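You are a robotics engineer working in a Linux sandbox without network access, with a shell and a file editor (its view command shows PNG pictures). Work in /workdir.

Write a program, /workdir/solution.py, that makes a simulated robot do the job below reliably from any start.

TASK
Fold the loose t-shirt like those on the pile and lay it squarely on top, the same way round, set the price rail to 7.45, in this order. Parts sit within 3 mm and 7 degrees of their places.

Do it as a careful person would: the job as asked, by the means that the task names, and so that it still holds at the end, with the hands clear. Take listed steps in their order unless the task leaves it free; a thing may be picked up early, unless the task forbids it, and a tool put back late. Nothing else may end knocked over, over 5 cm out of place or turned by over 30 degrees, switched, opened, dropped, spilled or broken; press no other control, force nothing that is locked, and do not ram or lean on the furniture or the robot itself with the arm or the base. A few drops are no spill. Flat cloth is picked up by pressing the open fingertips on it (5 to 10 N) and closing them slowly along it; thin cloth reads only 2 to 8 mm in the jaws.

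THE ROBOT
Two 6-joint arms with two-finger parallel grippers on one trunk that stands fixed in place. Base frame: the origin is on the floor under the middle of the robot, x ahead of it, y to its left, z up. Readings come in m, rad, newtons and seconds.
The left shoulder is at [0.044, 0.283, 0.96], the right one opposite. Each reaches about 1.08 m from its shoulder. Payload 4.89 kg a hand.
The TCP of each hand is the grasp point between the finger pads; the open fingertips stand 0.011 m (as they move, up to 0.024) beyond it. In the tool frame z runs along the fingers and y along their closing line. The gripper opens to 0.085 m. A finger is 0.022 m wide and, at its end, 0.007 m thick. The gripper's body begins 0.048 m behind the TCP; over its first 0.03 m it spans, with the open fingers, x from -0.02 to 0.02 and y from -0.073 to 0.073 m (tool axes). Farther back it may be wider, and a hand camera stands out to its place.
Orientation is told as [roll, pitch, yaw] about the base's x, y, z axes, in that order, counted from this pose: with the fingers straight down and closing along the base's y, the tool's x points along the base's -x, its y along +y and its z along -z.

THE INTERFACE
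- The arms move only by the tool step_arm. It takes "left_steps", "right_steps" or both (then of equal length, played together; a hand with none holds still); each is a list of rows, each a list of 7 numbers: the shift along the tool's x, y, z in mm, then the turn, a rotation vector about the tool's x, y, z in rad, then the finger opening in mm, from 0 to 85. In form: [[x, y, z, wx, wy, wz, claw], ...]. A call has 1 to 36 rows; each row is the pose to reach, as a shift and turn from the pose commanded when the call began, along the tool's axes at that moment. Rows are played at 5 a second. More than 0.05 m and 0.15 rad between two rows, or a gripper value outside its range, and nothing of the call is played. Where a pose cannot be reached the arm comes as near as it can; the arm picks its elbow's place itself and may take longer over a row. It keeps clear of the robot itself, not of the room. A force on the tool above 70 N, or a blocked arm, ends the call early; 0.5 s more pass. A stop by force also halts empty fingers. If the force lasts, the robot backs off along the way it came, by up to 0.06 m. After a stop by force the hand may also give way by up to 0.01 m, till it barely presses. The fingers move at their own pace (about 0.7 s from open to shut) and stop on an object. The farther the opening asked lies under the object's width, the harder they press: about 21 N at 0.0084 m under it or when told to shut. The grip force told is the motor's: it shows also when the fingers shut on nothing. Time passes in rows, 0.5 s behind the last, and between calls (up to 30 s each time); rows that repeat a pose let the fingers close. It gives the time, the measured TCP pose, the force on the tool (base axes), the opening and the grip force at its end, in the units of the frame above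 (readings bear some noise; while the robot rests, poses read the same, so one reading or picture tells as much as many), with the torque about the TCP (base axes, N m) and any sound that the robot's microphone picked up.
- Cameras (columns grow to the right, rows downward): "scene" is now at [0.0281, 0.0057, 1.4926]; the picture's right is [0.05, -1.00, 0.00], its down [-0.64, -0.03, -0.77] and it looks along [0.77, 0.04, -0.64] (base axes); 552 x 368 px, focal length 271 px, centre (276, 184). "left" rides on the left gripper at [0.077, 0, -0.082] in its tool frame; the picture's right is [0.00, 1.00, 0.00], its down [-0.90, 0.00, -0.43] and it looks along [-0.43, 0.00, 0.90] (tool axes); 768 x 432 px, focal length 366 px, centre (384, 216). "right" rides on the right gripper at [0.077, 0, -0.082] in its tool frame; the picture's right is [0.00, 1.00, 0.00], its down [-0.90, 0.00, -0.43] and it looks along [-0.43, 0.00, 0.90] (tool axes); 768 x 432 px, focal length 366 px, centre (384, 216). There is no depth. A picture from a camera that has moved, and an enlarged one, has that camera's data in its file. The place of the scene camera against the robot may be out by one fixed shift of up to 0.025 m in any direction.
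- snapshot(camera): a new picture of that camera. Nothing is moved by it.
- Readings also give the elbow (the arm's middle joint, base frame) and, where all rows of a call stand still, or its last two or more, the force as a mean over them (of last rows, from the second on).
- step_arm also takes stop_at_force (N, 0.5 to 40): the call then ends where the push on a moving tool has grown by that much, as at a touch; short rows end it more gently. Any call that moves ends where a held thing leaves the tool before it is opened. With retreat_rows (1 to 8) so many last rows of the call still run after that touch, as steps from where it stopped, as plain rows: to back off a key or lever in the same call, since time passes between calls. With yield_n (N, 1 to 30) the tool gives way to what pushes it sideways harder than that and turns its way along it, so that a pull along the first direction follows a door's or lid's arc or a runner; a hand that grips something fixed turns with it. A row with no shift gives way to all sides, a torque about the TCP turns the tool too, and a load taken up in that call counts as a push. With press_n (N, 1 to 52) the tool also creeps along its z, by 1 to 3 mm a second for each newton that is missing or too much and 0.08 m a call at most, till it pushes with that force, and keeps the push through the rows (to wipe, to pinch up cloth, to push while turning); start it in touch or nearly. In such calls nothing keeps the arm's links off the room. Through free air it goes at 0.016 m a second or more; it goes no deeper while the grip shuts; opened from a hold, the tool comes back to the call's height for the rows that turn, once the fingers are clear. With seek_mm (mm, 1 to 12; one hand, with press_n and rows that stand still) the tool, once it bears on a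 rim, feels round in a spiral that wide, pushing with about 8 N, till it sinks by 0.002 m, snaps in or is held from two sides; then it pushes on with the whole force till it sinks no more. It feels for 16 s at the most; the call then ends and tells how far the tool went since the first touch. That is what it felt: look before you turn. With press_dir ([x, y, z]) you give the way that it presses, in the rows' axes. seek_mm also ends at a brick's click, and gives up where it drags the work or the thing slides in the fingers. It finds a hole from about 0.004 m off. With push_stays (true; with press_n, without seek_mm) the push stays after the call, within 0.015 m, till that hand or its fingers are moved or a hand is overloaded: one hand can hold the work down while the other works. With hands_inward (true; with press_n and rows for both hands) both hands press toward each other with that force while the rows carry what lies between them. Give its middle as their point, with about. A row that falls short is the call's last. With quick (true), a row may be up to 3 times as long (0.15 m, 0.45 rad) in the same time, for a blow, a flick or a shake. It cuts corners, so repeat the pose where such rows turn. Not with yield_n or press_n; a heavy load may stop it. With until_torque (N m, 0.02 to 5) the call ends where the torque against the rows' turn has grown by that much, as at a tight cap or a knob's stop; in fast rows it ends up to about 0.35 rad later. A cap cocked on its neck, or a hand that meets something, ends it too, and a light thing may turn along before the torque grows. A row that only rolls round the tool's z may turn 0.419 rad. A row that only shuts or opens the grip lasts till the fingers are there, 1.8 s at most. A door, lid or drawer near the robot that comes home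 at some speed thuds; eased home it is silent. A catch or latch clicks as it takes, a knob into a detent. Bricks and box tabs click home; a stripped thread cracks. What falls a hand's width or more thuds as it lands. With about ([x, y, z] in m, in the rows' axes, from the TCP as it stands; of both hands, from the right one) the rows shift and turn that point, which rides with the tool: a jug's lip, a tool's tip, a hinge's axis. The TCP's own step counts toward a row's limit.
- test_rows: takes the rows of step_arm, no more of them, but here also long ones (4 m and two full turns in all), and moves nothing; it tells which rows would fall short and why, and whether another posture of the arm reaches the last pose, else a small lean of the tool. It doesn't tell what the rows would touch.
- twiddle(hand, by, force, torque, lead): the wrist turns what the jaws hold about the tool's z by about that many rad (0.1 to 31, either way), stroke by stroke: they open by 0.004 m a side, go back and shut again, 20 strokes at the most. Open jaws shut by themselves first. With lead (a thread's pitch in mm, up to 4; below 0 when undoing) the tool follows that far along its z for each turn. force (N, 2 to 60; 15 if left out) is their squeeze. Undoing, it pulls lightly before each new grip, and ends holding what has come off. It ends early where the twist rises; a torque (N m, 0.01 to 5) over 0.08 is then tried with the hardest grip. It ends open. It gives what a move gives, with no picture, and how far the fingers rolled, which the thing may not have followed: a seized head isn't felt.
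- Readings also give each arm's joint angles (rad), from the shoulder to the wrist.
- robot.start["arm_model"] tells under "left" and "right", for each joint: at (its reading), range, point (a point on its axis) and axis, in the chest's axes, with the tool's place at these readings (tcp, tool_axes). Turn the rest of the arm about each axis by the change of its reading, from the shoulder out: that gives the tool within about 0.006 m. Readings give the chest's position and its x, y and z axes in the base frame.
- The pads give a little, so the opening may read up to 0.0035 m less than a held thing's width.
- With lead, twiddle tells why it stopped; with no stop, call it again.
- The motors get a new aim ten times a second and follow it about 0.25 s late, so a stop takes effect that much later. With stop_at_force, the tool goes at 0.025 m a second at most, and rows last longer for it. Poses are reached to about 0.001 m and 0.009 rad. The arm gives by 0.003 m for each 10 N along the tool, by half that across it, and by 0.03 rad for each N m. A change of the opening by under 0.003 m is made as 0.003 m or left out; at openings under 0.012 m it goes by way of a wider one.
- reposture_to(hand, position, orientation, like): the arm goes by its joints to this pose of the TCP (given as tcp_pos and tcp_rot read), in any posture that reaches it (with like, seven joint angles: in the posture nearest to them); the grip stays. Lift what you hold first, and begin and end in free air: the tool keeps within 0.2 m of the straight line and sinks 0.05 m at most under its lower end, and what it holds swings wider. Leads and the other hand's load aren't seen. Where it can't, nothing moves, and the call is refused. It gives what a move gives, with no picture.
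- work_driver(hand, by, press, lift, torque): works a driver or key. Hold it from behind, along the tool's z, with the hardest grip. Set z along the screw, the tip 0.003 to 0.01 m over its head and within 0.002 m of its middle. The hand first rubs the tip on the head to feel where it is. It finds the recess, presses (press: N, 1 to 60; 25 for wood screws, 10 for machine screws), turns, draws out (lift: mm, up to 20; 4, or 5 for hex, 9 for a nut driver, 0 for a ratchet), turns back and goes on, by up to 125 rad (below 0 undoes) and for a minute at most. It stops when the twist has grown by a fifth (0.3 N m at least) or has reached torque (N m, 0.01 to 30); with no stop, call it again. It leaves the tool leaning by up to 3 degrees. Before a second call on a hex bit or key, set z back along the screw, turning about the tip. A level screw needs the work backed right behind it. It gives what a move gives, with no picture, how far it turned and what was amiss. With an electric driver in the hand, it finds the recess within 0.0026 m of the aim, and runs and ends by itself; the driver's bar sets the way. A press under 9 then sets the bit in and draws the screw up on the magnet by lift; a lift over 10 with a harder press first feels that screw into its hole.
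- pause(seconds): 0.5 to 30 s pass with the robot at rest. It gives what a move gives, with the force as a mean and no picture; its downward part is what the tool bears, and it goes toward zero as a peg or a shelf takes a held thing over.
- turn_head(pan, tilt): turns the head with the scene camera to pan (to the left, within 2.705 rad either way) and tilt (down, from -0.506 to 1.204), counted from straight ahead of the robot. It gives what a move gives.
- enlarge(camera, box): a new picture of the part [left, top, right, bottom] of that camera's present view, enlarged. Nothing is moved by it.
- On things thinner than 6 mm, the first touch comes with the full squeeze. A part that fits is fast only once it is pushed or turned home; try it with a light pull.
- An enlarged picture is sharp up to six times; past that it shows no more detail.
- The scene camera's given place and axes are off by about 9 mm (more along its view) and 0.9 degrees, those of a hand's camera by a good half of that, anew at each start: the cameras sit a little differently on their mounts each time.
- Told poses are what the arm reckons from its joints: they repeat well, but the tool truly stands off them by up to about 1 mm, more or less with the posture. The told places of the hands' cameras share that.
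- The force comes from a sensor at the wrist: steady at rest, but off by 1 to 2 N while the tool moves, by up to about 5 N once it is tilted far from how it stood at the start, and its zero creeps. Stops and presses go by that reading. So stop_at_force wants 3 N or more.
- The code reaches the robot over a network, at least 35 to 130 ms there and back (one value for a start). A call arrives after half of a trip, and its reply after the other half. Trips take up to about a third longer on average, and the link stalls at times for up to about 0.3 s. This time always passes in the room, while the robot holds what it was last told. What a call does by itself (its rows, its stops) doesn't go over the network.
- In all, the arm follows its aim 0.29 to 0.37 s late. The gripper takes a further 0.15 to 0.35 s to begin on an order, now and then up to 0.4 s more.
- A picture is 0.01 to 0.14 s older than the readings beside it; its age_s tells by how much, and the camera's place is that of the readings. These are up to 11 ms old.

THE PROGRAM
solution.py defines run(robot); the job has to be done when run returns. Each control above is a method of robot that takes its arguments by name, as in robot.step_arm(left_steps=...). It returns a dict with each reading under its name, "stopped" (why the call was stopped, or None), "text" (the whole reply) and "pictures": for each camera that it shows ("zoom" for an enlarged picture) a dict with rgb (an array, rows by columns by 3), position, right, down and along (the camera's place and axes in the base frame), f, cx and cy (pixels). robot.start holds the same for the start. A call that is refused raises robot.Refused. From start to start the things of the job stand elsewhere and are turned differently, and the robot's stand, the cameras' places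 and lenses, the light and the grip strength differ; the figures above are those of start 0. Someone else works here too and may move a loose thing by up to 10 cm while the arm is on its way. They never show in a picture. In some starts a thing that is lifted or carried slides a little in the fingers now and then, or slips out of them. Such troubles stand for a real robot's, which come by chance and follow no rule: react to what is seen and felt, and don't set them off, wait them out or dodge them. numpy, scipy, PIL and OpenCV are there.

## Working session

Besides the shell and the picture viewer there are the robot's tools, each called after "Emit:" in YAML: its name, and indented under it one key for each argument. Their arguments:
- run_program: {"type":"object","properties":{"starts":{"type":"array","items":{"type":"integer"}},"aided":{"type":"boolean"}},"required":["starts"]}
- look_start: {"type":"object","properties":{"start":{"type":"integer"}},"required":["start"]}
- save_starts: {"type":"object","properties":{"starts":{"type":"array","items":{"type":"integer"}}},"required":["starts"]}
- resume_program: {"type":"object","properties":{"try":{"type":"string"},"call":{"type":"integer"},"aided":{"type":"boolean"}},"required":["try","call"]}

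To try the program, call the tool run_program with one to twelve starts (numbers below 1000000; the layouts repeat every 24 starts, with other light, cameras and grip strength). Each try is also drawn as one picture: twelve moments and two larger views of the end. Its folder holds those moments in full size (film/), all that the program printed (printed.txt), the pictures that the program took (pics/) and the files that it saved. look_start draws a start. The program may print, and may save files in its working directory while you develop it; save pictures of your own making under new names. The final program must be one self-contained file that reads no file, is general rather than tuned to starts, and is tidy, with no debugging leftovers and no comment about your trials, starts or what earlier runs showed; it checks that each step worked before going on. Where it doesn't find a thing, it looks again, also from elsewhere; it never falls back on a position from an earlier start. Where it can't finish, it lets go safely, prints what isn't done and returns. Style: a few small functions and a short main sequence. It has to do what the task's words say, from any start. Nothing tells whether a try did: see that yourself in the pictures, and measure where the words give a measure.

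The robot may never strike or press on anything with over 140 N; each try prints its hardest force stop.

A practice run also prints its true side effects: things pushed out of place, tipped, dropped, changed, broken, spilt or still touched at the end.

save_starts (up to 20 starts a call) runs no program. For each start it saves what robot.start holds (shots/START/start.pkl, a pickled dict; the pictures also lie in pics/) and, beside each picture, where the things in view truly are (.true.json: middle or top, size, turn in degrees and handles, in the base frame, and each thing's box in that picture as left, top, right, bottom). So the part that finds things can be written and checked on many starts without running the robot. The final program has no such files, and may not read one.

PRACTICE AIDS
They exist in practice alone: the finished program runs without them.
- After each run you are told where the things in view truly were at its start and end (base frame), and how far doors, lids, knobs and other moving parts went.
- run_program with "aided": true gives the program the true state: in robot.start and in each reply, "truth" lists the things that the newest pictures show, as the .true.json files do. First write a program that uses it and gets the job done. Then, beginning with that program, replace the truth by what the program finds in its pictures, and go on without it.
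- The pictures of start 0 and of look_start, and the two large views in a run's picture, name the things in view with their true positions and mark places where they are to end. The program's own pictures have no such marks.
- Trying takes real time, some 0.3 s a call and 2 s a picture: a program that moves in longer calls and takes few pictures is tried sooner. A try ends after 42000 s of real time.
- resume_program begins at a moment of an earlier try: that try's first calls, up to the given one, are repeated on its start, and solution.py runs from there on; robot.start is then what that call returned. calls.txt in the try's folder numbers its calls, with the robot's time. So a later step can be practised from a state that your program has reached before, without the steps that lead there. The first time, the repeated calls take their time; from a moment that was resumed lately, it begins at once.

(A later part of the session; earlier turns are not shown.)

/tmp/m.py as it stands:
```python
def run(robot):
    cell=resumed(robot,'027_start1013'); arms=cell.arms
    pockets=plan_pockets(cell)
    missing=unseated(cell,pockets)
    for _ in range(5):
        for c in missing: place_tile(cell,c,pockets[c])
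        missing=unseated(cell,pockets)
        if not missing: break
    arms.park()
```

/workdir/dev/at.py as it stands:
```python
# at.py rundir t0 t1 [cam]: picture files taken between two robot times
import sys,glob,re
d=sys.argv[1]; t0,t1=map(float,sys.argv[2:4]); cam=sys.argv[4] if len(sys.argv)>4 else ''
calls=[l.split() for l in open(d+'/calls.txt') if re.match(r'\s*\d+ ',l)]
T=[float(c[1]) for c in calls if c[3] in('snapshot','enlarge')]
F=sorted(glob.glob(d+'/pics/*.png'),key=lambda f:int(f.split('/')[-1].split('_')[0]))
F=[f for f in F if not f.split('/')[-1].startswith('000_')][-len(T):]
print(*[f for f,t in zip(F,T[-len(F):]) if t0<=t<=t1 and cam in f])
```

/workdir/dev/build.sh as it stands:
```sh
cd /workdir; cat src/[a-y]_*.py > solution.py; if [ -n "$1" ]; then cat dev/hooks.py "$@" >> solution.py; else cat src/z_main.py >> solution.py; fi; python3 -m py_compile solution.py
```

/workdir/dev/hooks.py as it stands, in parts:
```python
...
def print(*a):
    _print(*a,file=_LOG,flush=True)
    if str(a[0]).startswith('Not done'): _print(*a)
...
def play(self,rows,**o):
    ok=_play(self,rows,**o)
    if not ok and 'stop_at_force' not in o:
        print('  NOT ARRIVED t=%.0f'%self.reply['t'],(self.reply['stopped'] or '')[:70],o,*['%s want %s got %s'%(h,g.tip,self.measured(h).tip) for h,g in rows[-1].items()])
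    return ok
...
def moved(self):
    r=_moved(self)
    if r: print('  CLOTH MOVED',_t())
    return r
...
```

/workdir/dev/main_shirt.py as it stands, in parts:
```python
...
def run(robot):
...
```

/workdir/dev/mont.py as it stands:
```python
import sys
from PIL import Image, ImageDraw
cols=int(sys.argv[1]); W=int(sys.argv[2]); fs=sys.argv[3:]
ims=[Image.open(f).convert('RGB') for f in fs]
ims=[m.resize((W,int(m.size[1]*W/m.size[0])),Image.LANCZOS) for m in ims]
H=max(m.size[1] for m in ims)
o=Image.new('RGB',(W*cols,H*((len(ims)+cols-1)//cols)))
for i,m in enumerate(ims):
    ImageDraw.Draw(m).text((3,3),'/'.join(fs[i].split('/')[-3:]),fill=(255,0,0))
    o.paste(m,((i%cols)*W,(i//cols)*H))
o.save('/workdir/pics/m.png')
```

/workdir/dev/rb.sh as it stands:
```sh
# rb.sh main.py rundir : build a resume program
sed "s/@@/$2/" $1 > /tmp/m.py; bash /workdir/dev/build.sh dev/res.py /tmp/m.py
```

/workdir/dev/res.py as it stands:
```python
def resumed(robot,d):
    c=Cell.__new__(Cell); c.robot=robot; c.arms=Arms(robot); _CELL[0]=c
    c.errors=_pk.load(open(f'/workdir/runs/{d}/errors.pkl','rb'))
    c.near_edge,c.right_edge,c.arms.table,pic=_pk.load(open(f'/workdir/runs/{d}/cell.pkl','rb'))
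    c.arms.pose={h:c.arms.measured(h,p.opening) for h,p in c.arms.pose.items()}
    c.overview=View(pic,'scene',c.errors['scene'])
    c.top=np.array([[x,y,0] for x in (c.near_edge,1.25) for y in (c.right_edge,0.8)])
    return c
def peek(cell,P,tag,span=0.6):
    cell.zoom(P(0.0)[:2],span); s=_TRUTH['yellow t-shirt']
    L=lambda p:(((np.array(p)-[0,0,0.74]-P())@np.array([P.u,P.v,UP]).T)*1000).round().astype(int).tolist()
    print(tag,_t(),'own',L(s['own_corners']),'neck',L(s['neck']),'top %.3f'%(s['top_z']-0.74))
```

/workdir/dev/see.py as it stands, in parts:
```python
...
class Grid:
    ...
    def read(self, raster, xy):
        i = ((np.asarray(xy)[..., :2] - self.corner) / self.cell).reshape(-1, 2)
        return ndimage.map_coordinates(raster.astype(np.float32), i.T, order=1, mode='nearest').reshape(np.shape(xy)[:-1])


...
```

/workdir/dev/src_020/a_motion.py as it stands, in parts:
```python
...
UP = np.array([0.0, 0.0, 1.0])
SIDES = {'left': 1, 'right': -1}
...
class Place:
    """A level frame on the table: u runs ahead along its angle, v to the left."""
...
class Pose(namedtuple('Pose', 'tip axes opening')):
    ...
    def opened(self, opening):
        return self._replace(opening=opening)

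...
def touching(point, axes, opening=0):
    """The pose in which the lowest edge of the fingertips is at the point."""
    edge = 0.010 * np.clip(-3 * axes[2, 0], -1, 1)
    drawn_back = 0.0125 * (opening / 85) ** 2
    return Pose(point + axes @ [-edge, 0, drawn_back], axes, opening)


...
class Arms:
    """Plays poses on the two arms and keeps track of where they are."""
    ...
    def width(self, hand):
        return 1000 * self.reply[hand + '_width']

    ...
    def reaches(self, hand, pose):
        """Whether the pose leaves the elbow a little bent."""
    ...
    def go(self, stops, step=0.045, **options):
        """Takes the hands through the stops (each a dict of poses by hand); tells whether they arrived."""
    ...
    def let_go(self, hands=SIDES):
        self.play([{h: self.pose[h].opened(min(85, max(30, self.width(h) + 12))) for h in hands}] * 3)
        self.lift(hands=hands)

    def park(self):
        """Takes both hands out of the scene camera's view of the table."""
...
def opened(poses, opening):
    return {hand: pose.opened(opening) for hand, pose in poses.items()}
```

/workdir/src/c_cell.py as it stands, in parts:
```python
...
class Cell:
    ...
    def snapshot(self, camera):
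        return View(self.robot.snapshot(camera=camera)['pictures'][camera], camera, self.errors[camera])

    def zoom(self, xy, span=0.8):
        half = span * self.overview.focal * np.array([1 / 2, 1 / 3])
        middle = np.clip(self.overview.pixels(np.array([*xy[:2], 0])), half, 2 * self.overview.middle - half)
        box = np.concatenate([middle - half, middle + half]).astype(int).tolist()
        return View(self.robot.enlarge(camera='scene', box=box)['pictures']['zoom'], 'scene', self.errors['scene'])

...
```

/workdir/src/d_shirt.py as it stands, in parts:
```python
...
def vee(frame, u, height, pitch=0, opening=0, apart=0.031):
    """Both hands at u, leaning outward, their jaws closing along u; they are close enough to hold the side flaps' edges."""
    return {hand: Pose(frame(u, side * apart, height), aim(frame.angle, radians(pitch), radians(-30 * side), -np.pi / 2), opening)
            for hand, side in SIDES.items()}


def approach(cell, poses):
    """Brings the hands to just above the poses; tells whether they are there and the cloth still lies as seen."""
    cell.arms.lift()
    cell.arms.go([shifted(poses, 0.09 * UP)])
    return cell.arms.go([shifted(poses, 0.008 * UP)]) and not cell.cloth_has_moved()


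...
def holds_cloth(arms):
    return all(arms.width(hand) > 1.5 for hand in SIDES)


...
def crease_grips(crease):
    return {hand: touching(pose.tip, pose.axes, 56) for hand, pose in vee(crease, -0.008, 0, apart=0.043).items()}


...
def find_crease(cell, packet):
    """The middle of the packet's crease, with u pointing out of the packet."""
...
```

View /workdir/pics/m.png

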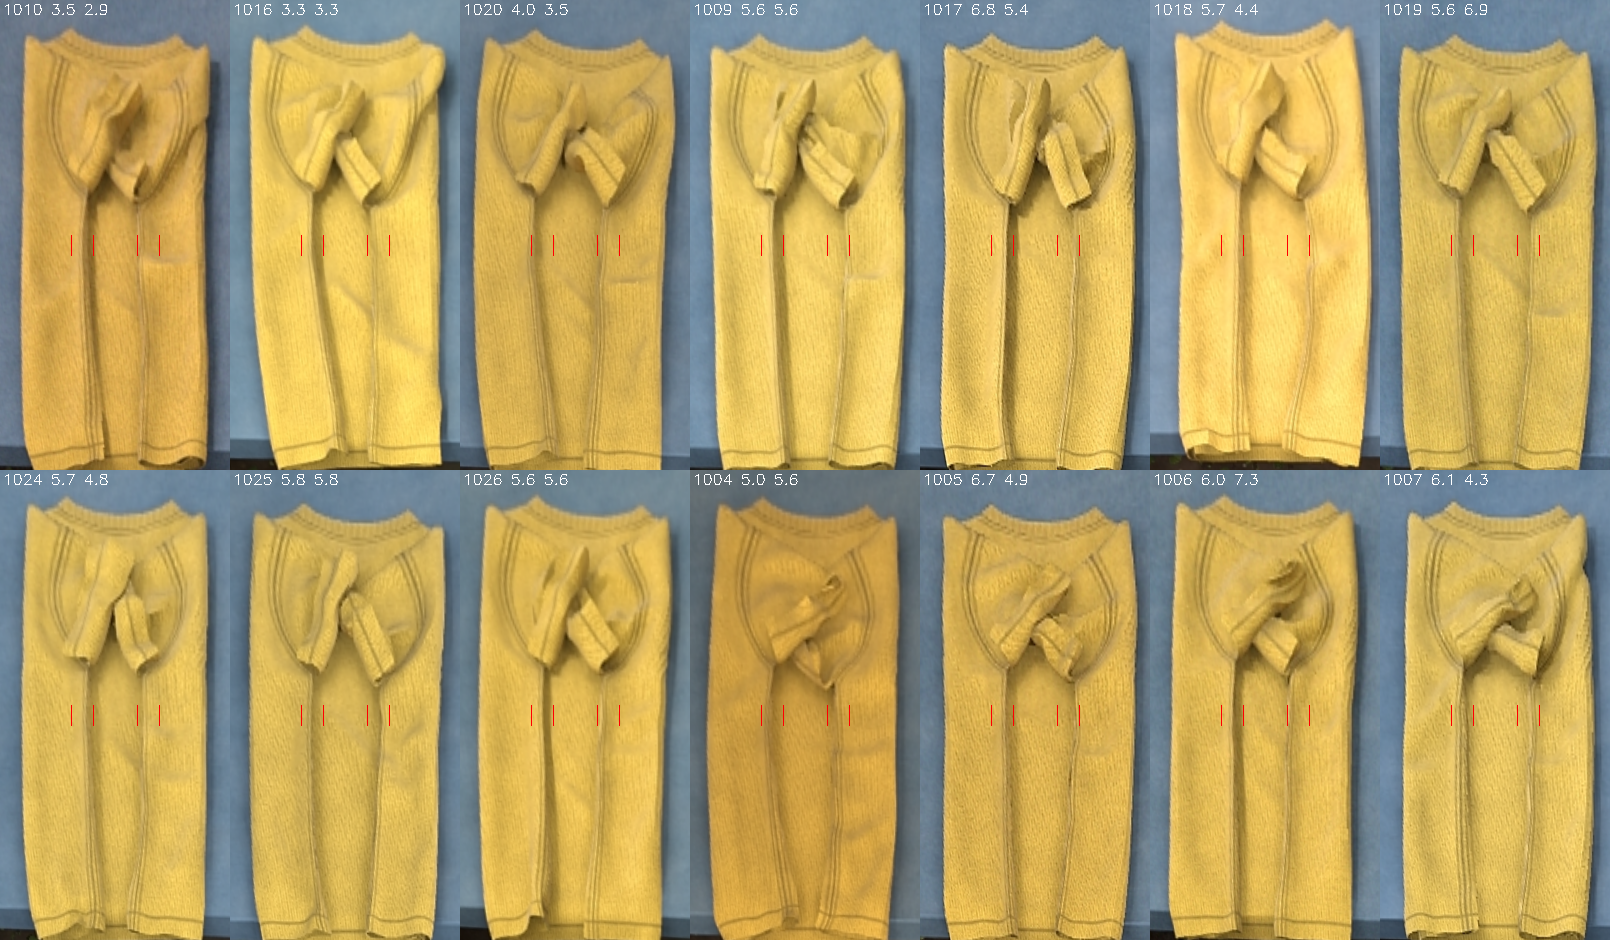

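```bash
cd /workdir; cat > dev/hang.py <<'E'
# hang.py dirs: the hanging packet
import sys,re,subprocess
from PIL import Image, ImageDraw
T=[]
for d in sys.argv[1:]:
    log=open(d+'/log.txt').read()
    w=re.findall(r'holds_cloth -> True t=(\d+) (\S+ \S+)',log); t=int(w[-1][0])
    print(d[-4:],' | '.join(x[1] for x in w),re.findall(r'find_crease -> (\(.*?\))',log), re.findall(r'find_shirt -> packet \S+ (\(.*?\))',log)[-1])
    f=subprocess.run(['python3','dev/at.py',d,str(t-1),str(t+1),'zoom'],capture_output=True,text=True).stdout.split()[0]
    im=Image.open(f).convert('RGB').crop((160,0,380,200)).resize((330,300),Image.LANCZOS); ImageDraw.Draw(im).text((2,285),d[-4:],fill='red'); T.append(im)
o=Image.new('RGB',(330*5,300*((len(T)+4)//5)))
for i,im in enumerate(T): o.paste(im,(330*(i%5),300*(i//5)))
o.save('pics/m.png')
E
python3 dev/hang.py runs/036_start10{10,16,20,09,17,18,19,24,25,26}
```

```text
1010 3.2 3.5 | 4.5 2.4 | 6.1 4.0 | 3.5 2.9 | 2.9 2.4 ['(0.865 0.155 -19.9)'] (0.760 0.187 164.1)
1016 3.6 3.3 | 3.6 3.3 | 5.9 6.3 | 3.3 3.3 | 3.3 2.6 ['(0.860 0.165 -16.1)'] (0.754 0.187 168.6)
1020 3.2 3.2 | 3.5 3.2 | 4.8 4.0 | 4.0 3.5 | 3.2 3.2 ['(0.852 0.166 -18.0)'] (0.751 0.187 169.3)
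1009 2.4 2.9 | 3.5 2.9 | 4.5 4.0 | 5.6 5.6 | 4.8 4.8 ['(0.845 0.165 -17.6)'] (0.745 0.186 168.2)
1017 3.1 3.1 | 3.7 2.4 | 4.4 4.1 | 6.8 5.4 | 4.8 4.8 ['(0.854 0.152 -20.3)'] (0.756 0.177 166.0)
1018 3.2 3.2 | 3.6 2.1 | 6.1 5.3 | 5.7 4.4 | 4.8 4.0 ['(0.894 0.121 -19.7)'] (0.791 0.143 169.3)
1019 3.3 3.3 | 5.9 3.3 | 4.0 4.0 | 5.6 6.9 | 4.3 5.0 ['(0.854 0.166 -19.8)'] (0.755 0.186 168.9)
1024 2.7 3.3 | 3.9 3.3 | 6.0 3.9 | 5.7 4.8 | 4.8 3.9 ['(0.858 0.158 -15.7)'] (0.754 0.181 168.1)
1025 4.5 3.5 | 4.5 3.5 | 4.8 4.5 | 5.8 5.8 | 4.5 4.8 ['(0.858 0.160 -18.4)'] (0.756 0.182 168.1)
1026 3.2 2.8 | 3.8 2.4 | 4.6 3.8 | 5.6 5.6 | 4.9 5.3 ['(0.853 0.156 -21.8)'] (0.756 0.184 164.7)
```

View /workdir/pics/m.png

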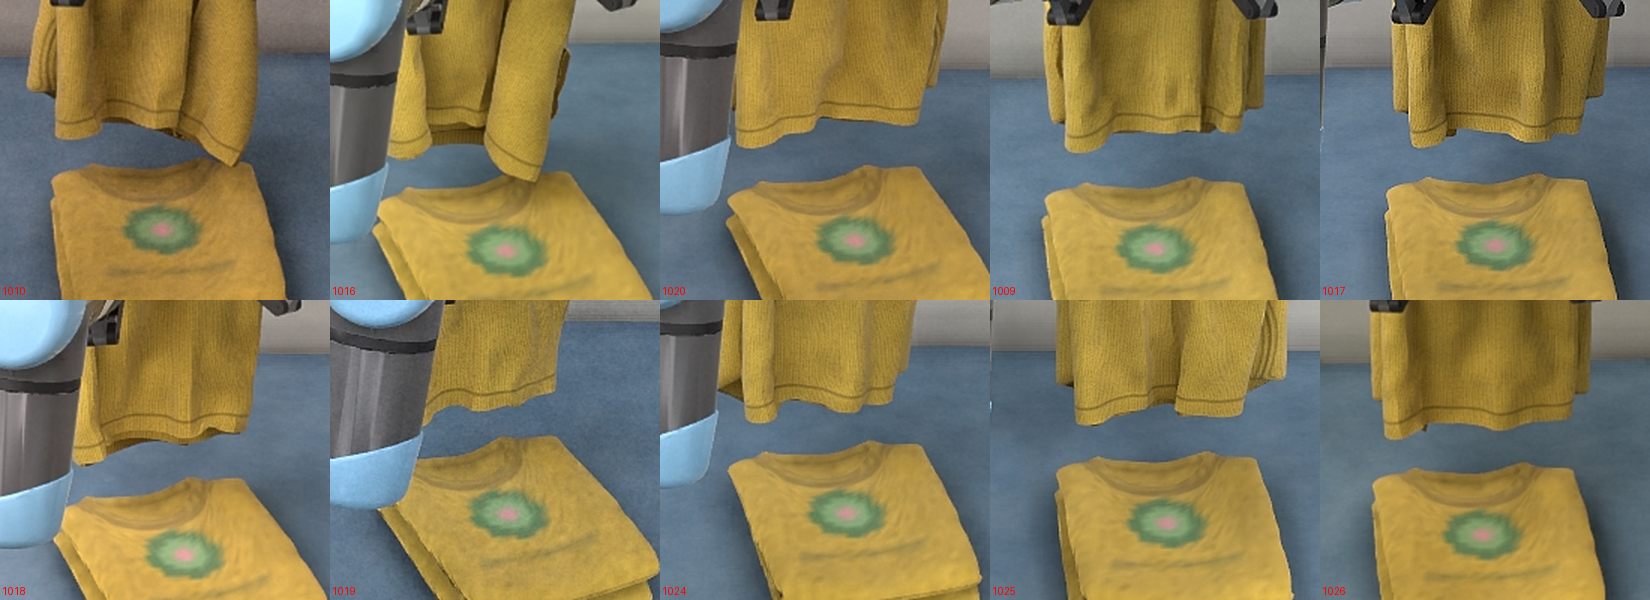

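```bash
cd /workdir; awk '$2>366 && $2<384' runs/036_start1016/calls.txt | tr '\n' ';'; cat > dev/g9.py <<'E'
def run(robot):
    cell=resumed(robot,'@@'); arms=cell.arms
    packet=Place((0.754,0.187),radians(168.6)); crease=find_crease(cell,packet)
    peek(cell,crease,'before',0.4)
    poses=crease_grips(crease)
    approach(cell,poses); cell.snapshot('left'); cell.snapshot('right')
    arms.play([{h: arms.pose[h].moved(-crease.u * share * pose.opening / 2000).opened((1 - share) * pose.opening)
                for h, pose in poses.items()} for share in (0, 0, 0, 1 / 3, 2 / 3, 1, 1, 1)], press_n=7)
    holds_cloth(arms); print([(arms.pose[h].tip-crease())@np.array([crease.u,crease.v,UP]).T for h in SIDES])
    cell.snapshot('left'); cell.snapshot('right'); cell.zoom(crease.xy,0.3)
    arms.go([vee(crease, *stop) for stop in [(-0.03, 0.02, 0), (-0.10, 0.17, 10), (-0.14, 0.29, 30)]],step=0.02)
    holds_cloth(arms); cell.snapshot('left'); cell.snapshot('right'); cell.snapshot('scene')
E
bash dev/rb.sh dev/g9.py 036_start1016
```

```text
162 367.2 s step_arm;163 370.8 s step_arm;164 371.1 s enlarge;165 371.5 s enlarge;166 372.0 s enlarge;167 372.5 s enlarge;168 377.9 s step_arm;169 379.3 s step_arm;170 379.6 s enlarge;171 382.4 s step_arm;
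```

Emit:
resume_program:
  try: "036_start1016"
  call: 166
  aided: true

```text
start 1016: the program ran to its end; ended at 388 s after 15 calls; force stops 0; side effects: shop pile was pushed out of place; shop tee is still touched; picture: runs/037_start1016/film.png
truly, at the start (base frame, m): yellow t-shirt middle [0.87, 0.253, 0.742], its own corners (two of the hem, then the upper outer ends) [[0.645, 0.078, 0.742], [0.632, 0.41, 0.742], [0.975, 0.51, 0.743], [0.995, 0.006, 0.743]], the middle of its top edge [1.073, 0.261, 0.742], 100% lying open; price rail middle [0.704, -0.263, 0.753], turned -90.0 degrees; green pound tile middle [0.645, -0.245, 0.766], turned -99.0 degrees; red seven tile middle [0.788, -0.01, 0.766], turned -168.0 degrees; black point tile middle [0.816, -0.097, 0.766], turned 73.0 degrees; blue four tile middle [0.653, -0.083, 0.766], turned 175.0 degrees; purple five tile middle [0.747, -0.12, 0.766], turned 167.0 degrees; folded yellow t-shirt middle [0.915, -0.29, 0.771], turned -75.0 degrees; folded yellow t-shirt middle [0.914, -0.281, 0.75], turned -78.0 degrees
truly, at the end (base frame, m): yellow t-shirt middle [0.73, 0.201, 0.92], its own corners (two of the hem, then the upper outer ends) [[0.736, 0.281, 0.834], [0.647, 0.154, 0.817], [0.692, 0.164, 0.827], [0.732, 0.18, 0.867]], the middle of its top edge [0.75, 0.198, 0.806], 11% lying open; price rail middle [0.704, -0.263, 0.753], turned -90.0 degrees; green pound tile middle [0.645, -0.245, 0.766], turned -99.0 degrees; red seven tile middle [0.644, -0.136, 0.766], turned 120.0 degrees; blue four tile middle [0.653, -0.083, 0.766], turned 175.0 degrees
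```

```bash
cd /workdir; D=$(ls -d runs/037*); cut -c1-200 $D/log.txt; python3 dev/mont.py 3 560 $(ls $D/pics/*.png | grep -E "left|right|scene") $(ls $D/pics/*zoom.png | tail -1)
```

```text
find_crease -> (0.859 0.165 -16.3) t=372 
      true corners [[-10, -98], [-14, 85], [-211, 77], [-208, -112]] own [[-211, 17], [-202, -17], [-151, 2], [-140, -37]] neck [-220, -14] z 0.002 top 0.035
before t=372 own [[-211, 17, 5], [-202, -17, 3], [-151, 2, 17], [-140, -37, 6]] neck [-220, -14, 2] top 0.035
holds_cloth -> True t=382 3.3 2.6 apart 0.0306
[array([-0.034,  0.032,  0.012]), array([-0.032, -0.03 ,  0.012])]
holds_cloth -> True t=387 2.6 2.6 apart 0.0310
```

View /workdir/pics/m.png

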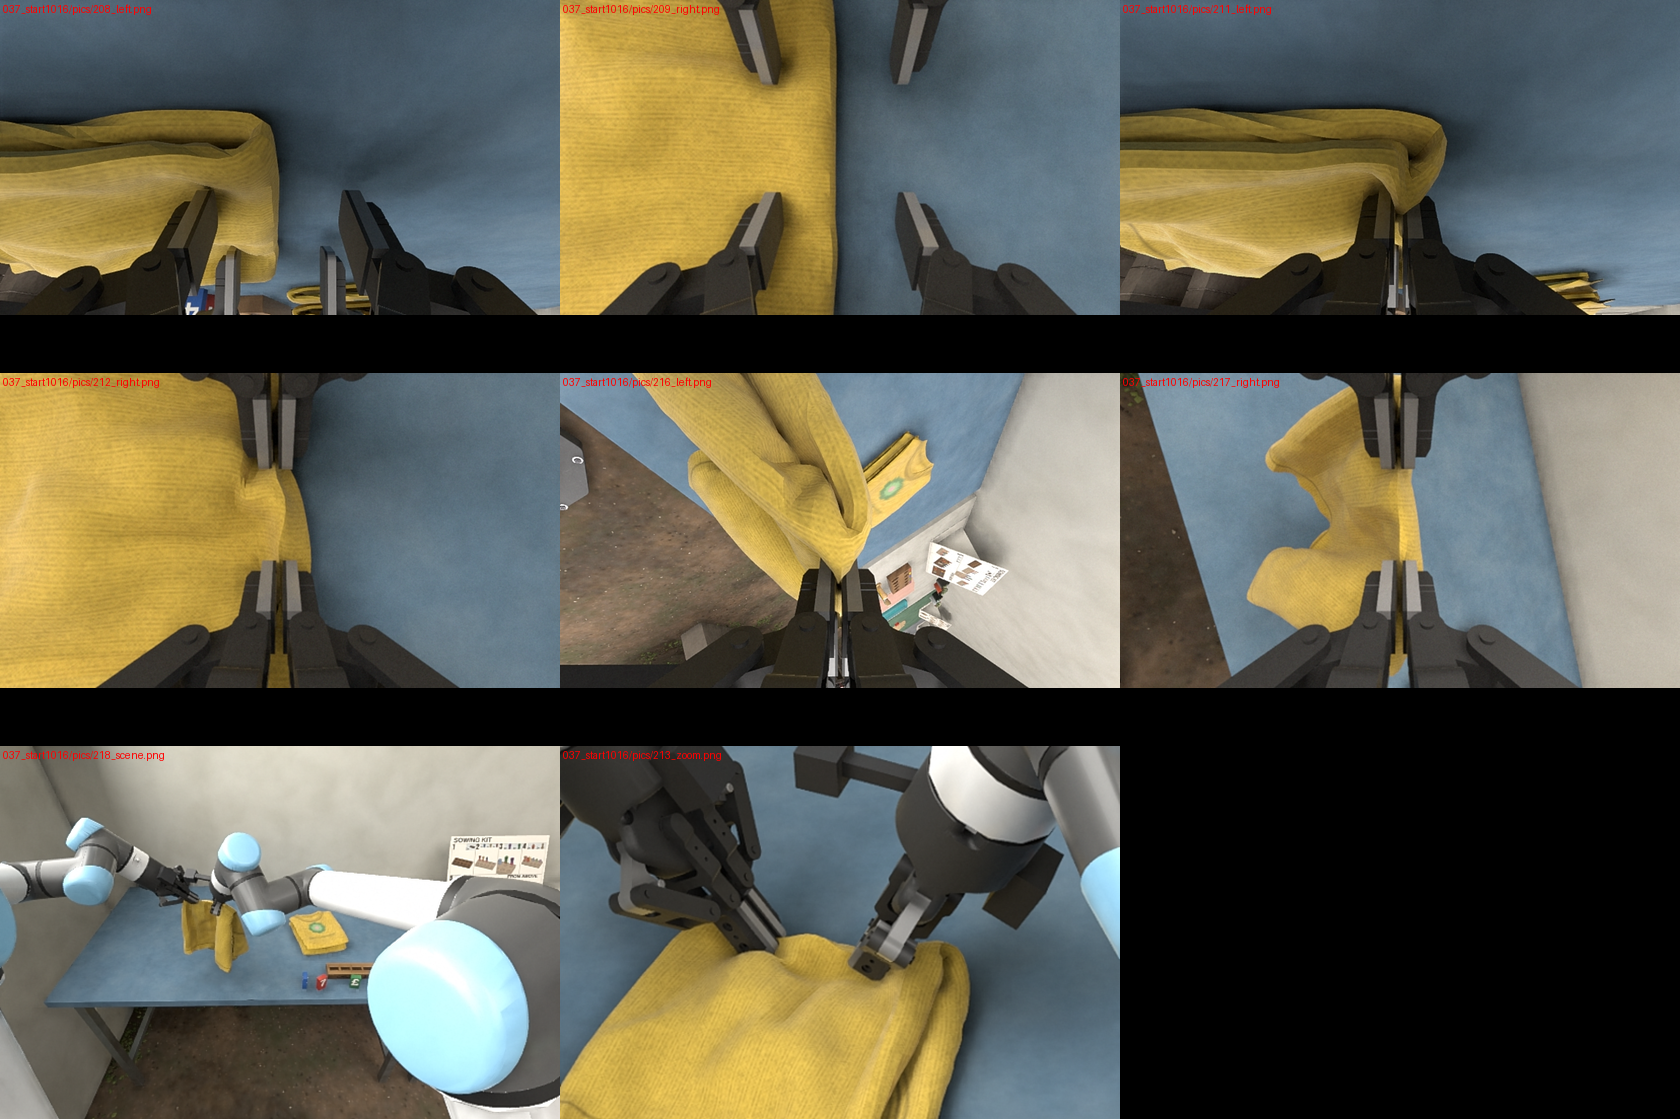

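```bash
cd /workdir; cat > /tmp/r.py <<'E'
exec(''.join(open('/workdir/src/'+f).read() for f in('a_motion.py','b_vision.py','c_cell.py','d_shirt.py','e_pile.py')))
A=Arms.__new__(Arms); A.table=0.74
for c in [(0.86,0.165,-16),(0.865,0.155,-20),(0.853,0.156,-22),(0.894,0.121,-19.7),(0.91,0.115,-12),(0.87,0.17,-8)]:
    out=[]
    for pitch in (0,-5,-8,-12):
      for up in (0.09,0.04):
        m=[]
        for h in SIDES:
            k=[d for d in np.arange(-0.1,0.15,0.002) if A.reaches(h,touching(*vee(Place((c[0]+d,c[1]),radians(c[2])),-0.008,up,pitch,apart=0.043)[h][:2],56))]
            m.append(round(1000*max(k)))
        out.append((pitch,up,*m))
    print(c,out)
E
python3 /tmp/r.py; sed -i 's/    poses=crease_grips(crease)/    poses={hand: touching(pose.tip, pose.axes, 56) for hand, pose in vee(crease, -0.008, 0, -7, apart=0.043).items()}/' dev/g9.py; bash dev/rb.sh dev/g9.py 036_start1016
```

```text
(0.86, 0.165, -16) [(0, 0.09, 54, 42), (0, 0.04, 60, 46), (-5, 0.09, 32, 28), (-5, 0.04, 38, 32), (-8, 0.09, 18, 20), (-8, 0.04, 24, 22), (-12, 0.09, 0, 8), (-12, 0.04, 6, 10)]
(0.865, 0.155, -20) [(0, 0.09, 36, 52), (0, 0.04, 42, 54), (-5, 0.09, 12, 38), (-5, 0.04, 20, 40), (-8, 0.09, 0, 30), (-8, 0.04, 6, 32), (-12, 0.09, -18, 18), (-12, 0.04, -12, 22)]
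(0.853, 0.156, -22) [(0, 0.09, 42, 66), (0, 0.04, 48, 68), (-5, 0.09, 18, 54), (-5, 0.04, 26, 56), (-8, 0.09, 6, 46), (-8, 0.04, 12, 48), (-12, 0.09, -12, 36), (-12, 0.04, -6, 38)]
(0.894, 0.121, -19.7) [(0, 0.09, 4, 40), (0, 0.04, 10, 42), (-5, 0.09, -20, 26), (-5, 0.04, -14, 28), (-8, 0.09, -34, 16), (-8, 0.04, -26, 20), (-12, 0.09, -52, 6), (-12, 0.04, -44, 8)]
(0.91, 0.115, -12) [(0, 0.09, 10, 10), (0, 0.04, 16, 14), (-5, 0.09, -12, -6), (-5, 0.04, -6, -2), (-8, 0.09, -26, -16), (-8, 0.04, -20, -12), (-12, 0.09, -44, -30), (-12, 0.04, -38, -26)]
(0.87, 0.17, -8) [(0, 0.09, 70, 12), (0, 0.04, 74, 16), (-5, 0.09, 48, -4), (-5, 0.04, 52, 0), (-8, 0.09, 34, -16), (-8, 0.04, 40, -10), (-12, 0.09, 16, -30), (-12, 0.04, 22, -24)]
```

Emit:
resume_program:
  try: "036_start1016"
  call: 166

```text
start 1016: the program crashed; ended at 372 s after 2 calls; force stops 0; side effects: shop pile was pushed out of place; picture: runs/038_start1016/film.png
truly, at the start (base frame, m): yellow t-shirt middle [0.87, 0.253, 0.742], its own corners (two of the hem, then the upper outer ends) [[0.645, 0.078, 0.742], [0.632, 0.41, 0.742], [0.975, 0.51, 0.743], [0.995, 0.006, 0.743]], the middle of its top edge [1.073, 0.261, 0.742], 100% lying open; price rail middle [0.704, -0.263, 0.753], turned -90.0 degrees; green pound tile middle [0.645, -0.245, 0.766], turned -99.0 degrees; red seven tile middle [0.788, -0.01, 0.766], turned -168.0 degrees; black point tile middle [0.816, -0.097, 0.766], turned 73.0 degrees; blue four tile middle [0.653, -0.083, 0.766], turned 175.0 degrees; purple five tile middle [0.747, -0.12, 0.766], turned 167.0 degrees; folded yellow t-shirt middle [0.915, -0.29, 0.771], turned -75.0 degrees; folded yellow t-shirt middle [0.914, -0.281, 0.75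], turned -78.0 degrees
truly, at the end (base frame, m): yellow t-shirt middle [0.752, 0.187, 0.752], its own corners (two of the hem, then the upper outer ends) [[0.662, 0.24, 0.745], [0.661, 0.205, 0.743], [0.715, 0.209, 0.757], [0.715, 0.169, 0.746]], the middle of its top edge [0.644, 0.213, 0.742], 28% lying open; price rail middle [0.704, -0.263, 0.753], turned -90.0 degrees; green pound tile middle [0.645, -0.245, 0.766], turned -99.0 degrees; red seven tile middle [0.644, -0.136, 0.766], turned 120.0 degrees; black point tile middle [0.724, -0.425, 0.766], turned -60.0 degrees; blue four tile middle [0.653, -0.083, 0.766], turned 175.0 degrees; purple five tile middle [0.669, -0.411, 0.766], turned 120.0 degrees; blue seed tube middle [0.736, -0.85, 0.769], turned -90.0 degrees; soil tamper middle [0.803, -0.85, 0.775], turned -90.0 degrees
Traceback (most recent call last):
  File "solution.py", line 1151, in run
    peek(cell,crease,'before',0.4)
    ~~~~^^^^^^^^^^^^^^^^^^^^^^^^^^
  File "solution.py", line 1145, in peek
    cell.zoom(P(0.0)[:2],span); s=_TRUTH['yellow t-shirt']
                                  ~~~~~~^^^^^^^^^^^^^^^^^^
KeyError: 'yellow t-shirt'
```

```bash
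cd /workdir; D=$(ls -d runs/038*); cut -c1-200 $D/log.txt; python3 dev/mont.py 4 420 $(ls $D/pics/*.png | grep -E "left|right" | tail -4)
```

```text
find_crease -> (0.859 0.165 -16.2) t=372 Traceback (most recent call last):
  File "/workdir/dev/mont.py", line 6, in <module>
    H=max(m.size[1] for m in ims)
ValueError: max() iterable argument is empty
```

View /workdir/pics/m.png

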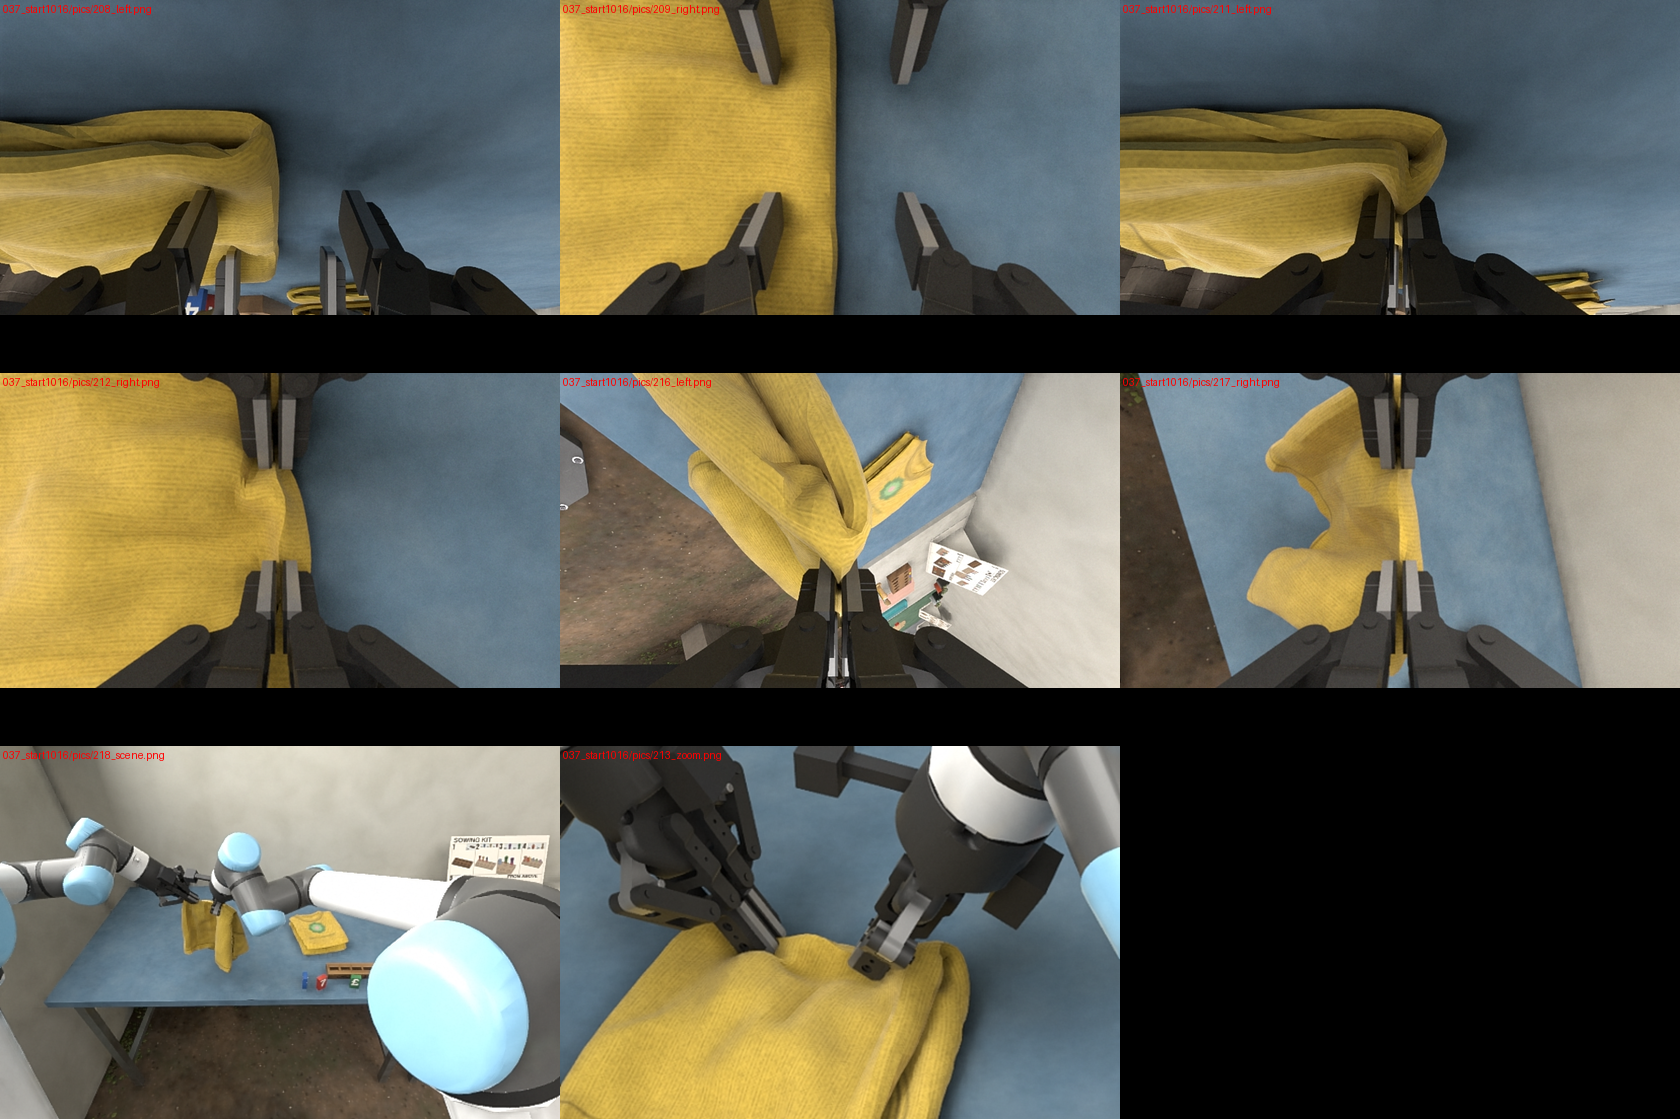

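Emit:
resume_program:
  try: "036_start1016"
  call: 166
  aided: true

```text
start 1016: the program ran to its end; ended at 388 s after 15 calls; force stops 0; side effects: shop pile was pushed out of place; shop tee is still touched; picture: runs/039_start1016/film.png
truly, at the start (base frame, m): yellow t-shirt middle [0.87, 0.253, 0.742], its own corners (two of the hem, then the upper outer ends) [[0.645, 0.078, 0.742], [0.632, 0.41, 0.742], [0.975, 0.51, 0.743], [0.995, 0.006, 0.743]], the middle of its top edge [1.073, 0.261, 0.742], 100% lying open; price rail middle [0.704, -0.263, 0.753], turned -90.0 degrees; green pound tile middle [0.645, -0.245, 0.766], turned -99.0 degrees; red seven tile middle [0.788, -0.01, 0.766], turned -168.0 degrees; black point tile middle [0.816, -0.097, 0.766], turned 73.0 degrees; blue four tile middle [0.653, -0.083, 0.766], turned 175.0 degrees; purple five tile middle [0.747, -0.12, 0.766], turned 167.0 degrees; folded yellow t-shirt middle [0.915, -0.29, 0.771], turned -75.0 degrees; folded yellow t-shirt middle [0.914, -0.281, 0.75], turned -78.0 degrees
truly, at the end (base frame, m): yellow t-shirt middle [0.728, 0.197, 0.93], its own corners (two of the hem, then the upper outer ends) [[0.738, 0.263, 0.83], [0.714, 0.183, 0.837], [0.717, 0.207, 0.87], [0.73, 0.173, 0.877]], the middle of its top edge [0.748, 0.192, 0.813], 9% lying open; price rail middle [0.704, -0.263, 0.753], turned -90.0 degrees; green pound tile middle [0.645, -0.245, 0.766], turned -99.0 degrees; red seven tile middle [0.644, -0.136, 0.766], turned 120.0 degrees; blue four tile middle [0.653, -0.083, 0.766], turned 175.0 degrees
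```

```bash
cd /workdir; D=$(ls -d runs/039*); tail -3 $D/log.txt; python3 dev/mont.py 4 420 $(ls $D/pics/*.png | grep -E "left|right" | tail -4)
```

```text
holds_cloth -> True t=382 4.3 4.3 apart 0.0297
[array([-0.035,  0.031,  0.011]), array([-0.032, -0.029,  0.01 ])]
holds_cloth -> True t=387 3.6 4.0 apart 0.0310
```

View /workdir/pics/m.png

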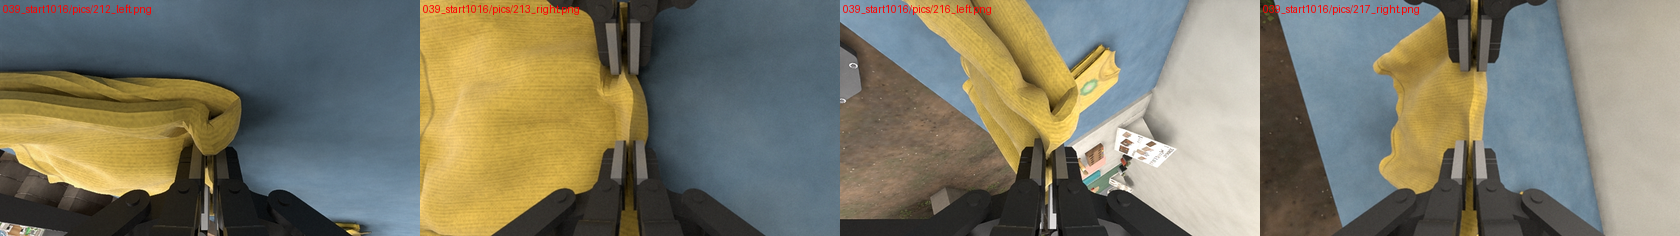

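```bash
cd /workdir; cat > dev/g9.py <<'E'
def run(robot):
    cell=resumed(robot,'@@'); arms=cell.arms
    packet=Place((0.754,0.187),radians(168.6))
    for pitch,still,press,at,op in VARIANTS:
        crease=find_crease(cell,packet)
        poses={hand: touching(pose.tip, pose.axes, op) for hand, pose in vee(crease, at, 0, pitch, apart=0.043).items()}
        approach(cell,poses)
        arms.play([{h: arms.pose[h].moved(still*crease.u * share * pose.opening / 2000).opened((1 - share) * pose.opening)
                for h, pose in poses.items()} for share in (0, 0, 0, 1 / 3, 2 / 3, 1, 1, 1)], press_n=press)
        print('V',pitch,still,press,at,op,'w %.1f %.1f'%(arms.width('left'),arms.width('right')),[(arms.pose[h].tip-crease())@np.array([crease.u,crease.v,UP]).T for h in SIDES])
        cell.snapshot('left'); cell.snapshot('right')
        arms.let_go(); arms.park()
VARIANTS=[(0,1,7,-0.016,56),(0,-1,7,-0.008,56),(-7,1,7,-0.016,56),(0,-1,12,-0.008,56),(-7,-1,10,-0.008,56),(0,-1,7,-0.008,56)]
E
bash dev/rb.sh dev/g9.py 036_start1016
```

```text
(no output)
```

Emit:
resume_program:
  try: "036_start1016"
  call: 166

```text
start 1016: the program ran to its end; ended at 488 s after 63 calls; force stops 0; side effects: shop pile was pushed out of place; picture: runs/040_start1016/film.png
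truly, at the start (base frame, m): yellow t-shirt middle [0.87, 0.253, 0.742], its own corners (two of the hem, then the upper outer ends) [[0.645, 0.078, 0.742], [0.632, 0.41, 0.742], [0.975, 0.51, 0.743], [0.995, 0.006, 0.743]], the middle of its top edge [1.073, 0.261, 0.742], 100% lying open; price rail middle [0.704, -0.263, 0.753], turned -90.0 degrees; green pound tile middle [0.645, -0.245, 0.766], turned -99.0 degrees; red seven tile middle [0.788, -0.01, 0.766], turned -168.0 degrees; black point tile middle [0.816, -0.097, 0.766], turned 73.0 degrees; blue four tile middle [0.653, -0.083, 0.766], turned 175.0 degrees; purple five tile middle [0.747, -0.12, 0.766], turned 167.0 degrees; folded yellow t-shirt middle [0.915, -0.29, 0.771], turned -75.0 degrees; folded yellow t-shirt middle [0.914, -0.281, 0.75], turned -78.0 degrees
truly, at the end (base frame, m): yellow t-shirt middle [0.802, 0.179, 0.752], its own corners (two of the hem, then the upper outer ends) [[0.72, 0.244, 0.747], [0.711, 0.197, 0.743], [0.764, 0.204, 0.756], [0.761, 0.164, 0.747]], the middle of its top edge [0.692, 0.211, 0.742], 28% lying open; price rail middle [0.704, -0.263, 0.753], turned -90.0 degrees; green pound tile middle [0.645, -0.245, 0.766], turned -99.0 degrees; red seven tile middle [0.644, -0.136, 0.766], turned 120.0 degrees; black point tile middle [0.724, -0.425, 0.766], turned -60.0 degrees; blue four tile middle [0.653, -0.083, 0.766], turned 175.0 degrees; purple five tile middle [0.669, -0.411, 0.766], turned 120.0 degrees; blue seed tube middle [0.736, -0.85, 0.769], turned -90.0 degrees; soil tamper middle [0.803, -0.85, 0.775], turned -90.0 degrees
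```

```bash
cd /workdir; D=$(ls -d runs/040*); grep -v find_crease $D/log.txt | cut -c1-150; cat > dev/pin.py <<'E'
import sys,glob
from PIL import Image
L=sorted(glob.glob(sys.argv[1]+'/pics/*left.png')); R=sorted(glob.glob(sys.argv[1]+'/pics/*right.png'))
o=Image.new('RGB',(270*len(L),600))
for i,(a,b) in enumerate(zip(L,R)):
    o.paste(Image.open(a).crop((250,100,520,350)),(270*i,0)); o.paste(Image.open(b).crop((250,30,520,380)),(270*i,250))
o.save('/workdir/pics/m.png')
E
python3 dev/pin.py $D
```

```text
V 0 1 7 -0.016 56 w 5.0 5.0 [array([0.012, 0.033, 0.013]), array([ 0.013, -0.029,  0.012])]
V 0 -1 7 -0.008 56 w 3.3 4.3 [array([-0.034,  0.033,  0.013]), array([-0.032, -0.034,  0.012])]
V -7 1 7 -0.016 56 w 6.3 7.6 [array([0.009, 0.032, 0.011]), array([ 0.009, -0.031,  0.01 ])]
  NOT ARRIVED t=426  {} left want [0.904 0.187 0.12 ] got [0.903 0.187 0.076] right want [0.885 0.127 0.12 ] got [0.886 0.126 0.111]
  NOT ARRIVED t=427  {} left want [0.903 0.187 0.12 ] got [0.901 0.186 0.098]
V 0 -1 12 -0.008 56 w 3.6 5.0 [array([-0.034,  0.029,  0.012]), array([-0.033, -0.028,  0.011])]
  NOT ARRIVED t=456  {} left want [0.92  0.182 0.09 ] got [0.901 0.208 0.091] right want [0.901 0.122 0.09 ] got [0.898 0.123 0.079]
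  NOT ARRIVED t=457  {} left want [0.92  0.182 0.008] got [0.905 0.198 0.059] right want [0.901 0.122 0.008] got [0.901 0.123 0.045]
V -7 -1 10 -0.008 56 w 55.1 56.4 [array([-0.028,  0.036,  0.048]), array([-0.011, -0.026,  0.035])]
  NOT ARRIVED t=462  {} left want [0.903 0.193 0.12 ] got [0.902 0.193 0.084] right want [0.9   0.128 0.12 ] got [0.899 0.128 0.067]
  NOT ARRIVED t=464  {} left want [0.902 0.193 0.12 ] got [0.9   0.193 0.102] right want [0.899 0.128 0.12 ] got [0.896 0.127 0.11 ]
V 0 -1 7 -0.008 56 w 4.3 5.0 [array([-0.035,  0.031,  0.012]), array([-0.034, -0.029,  0.012])]
```

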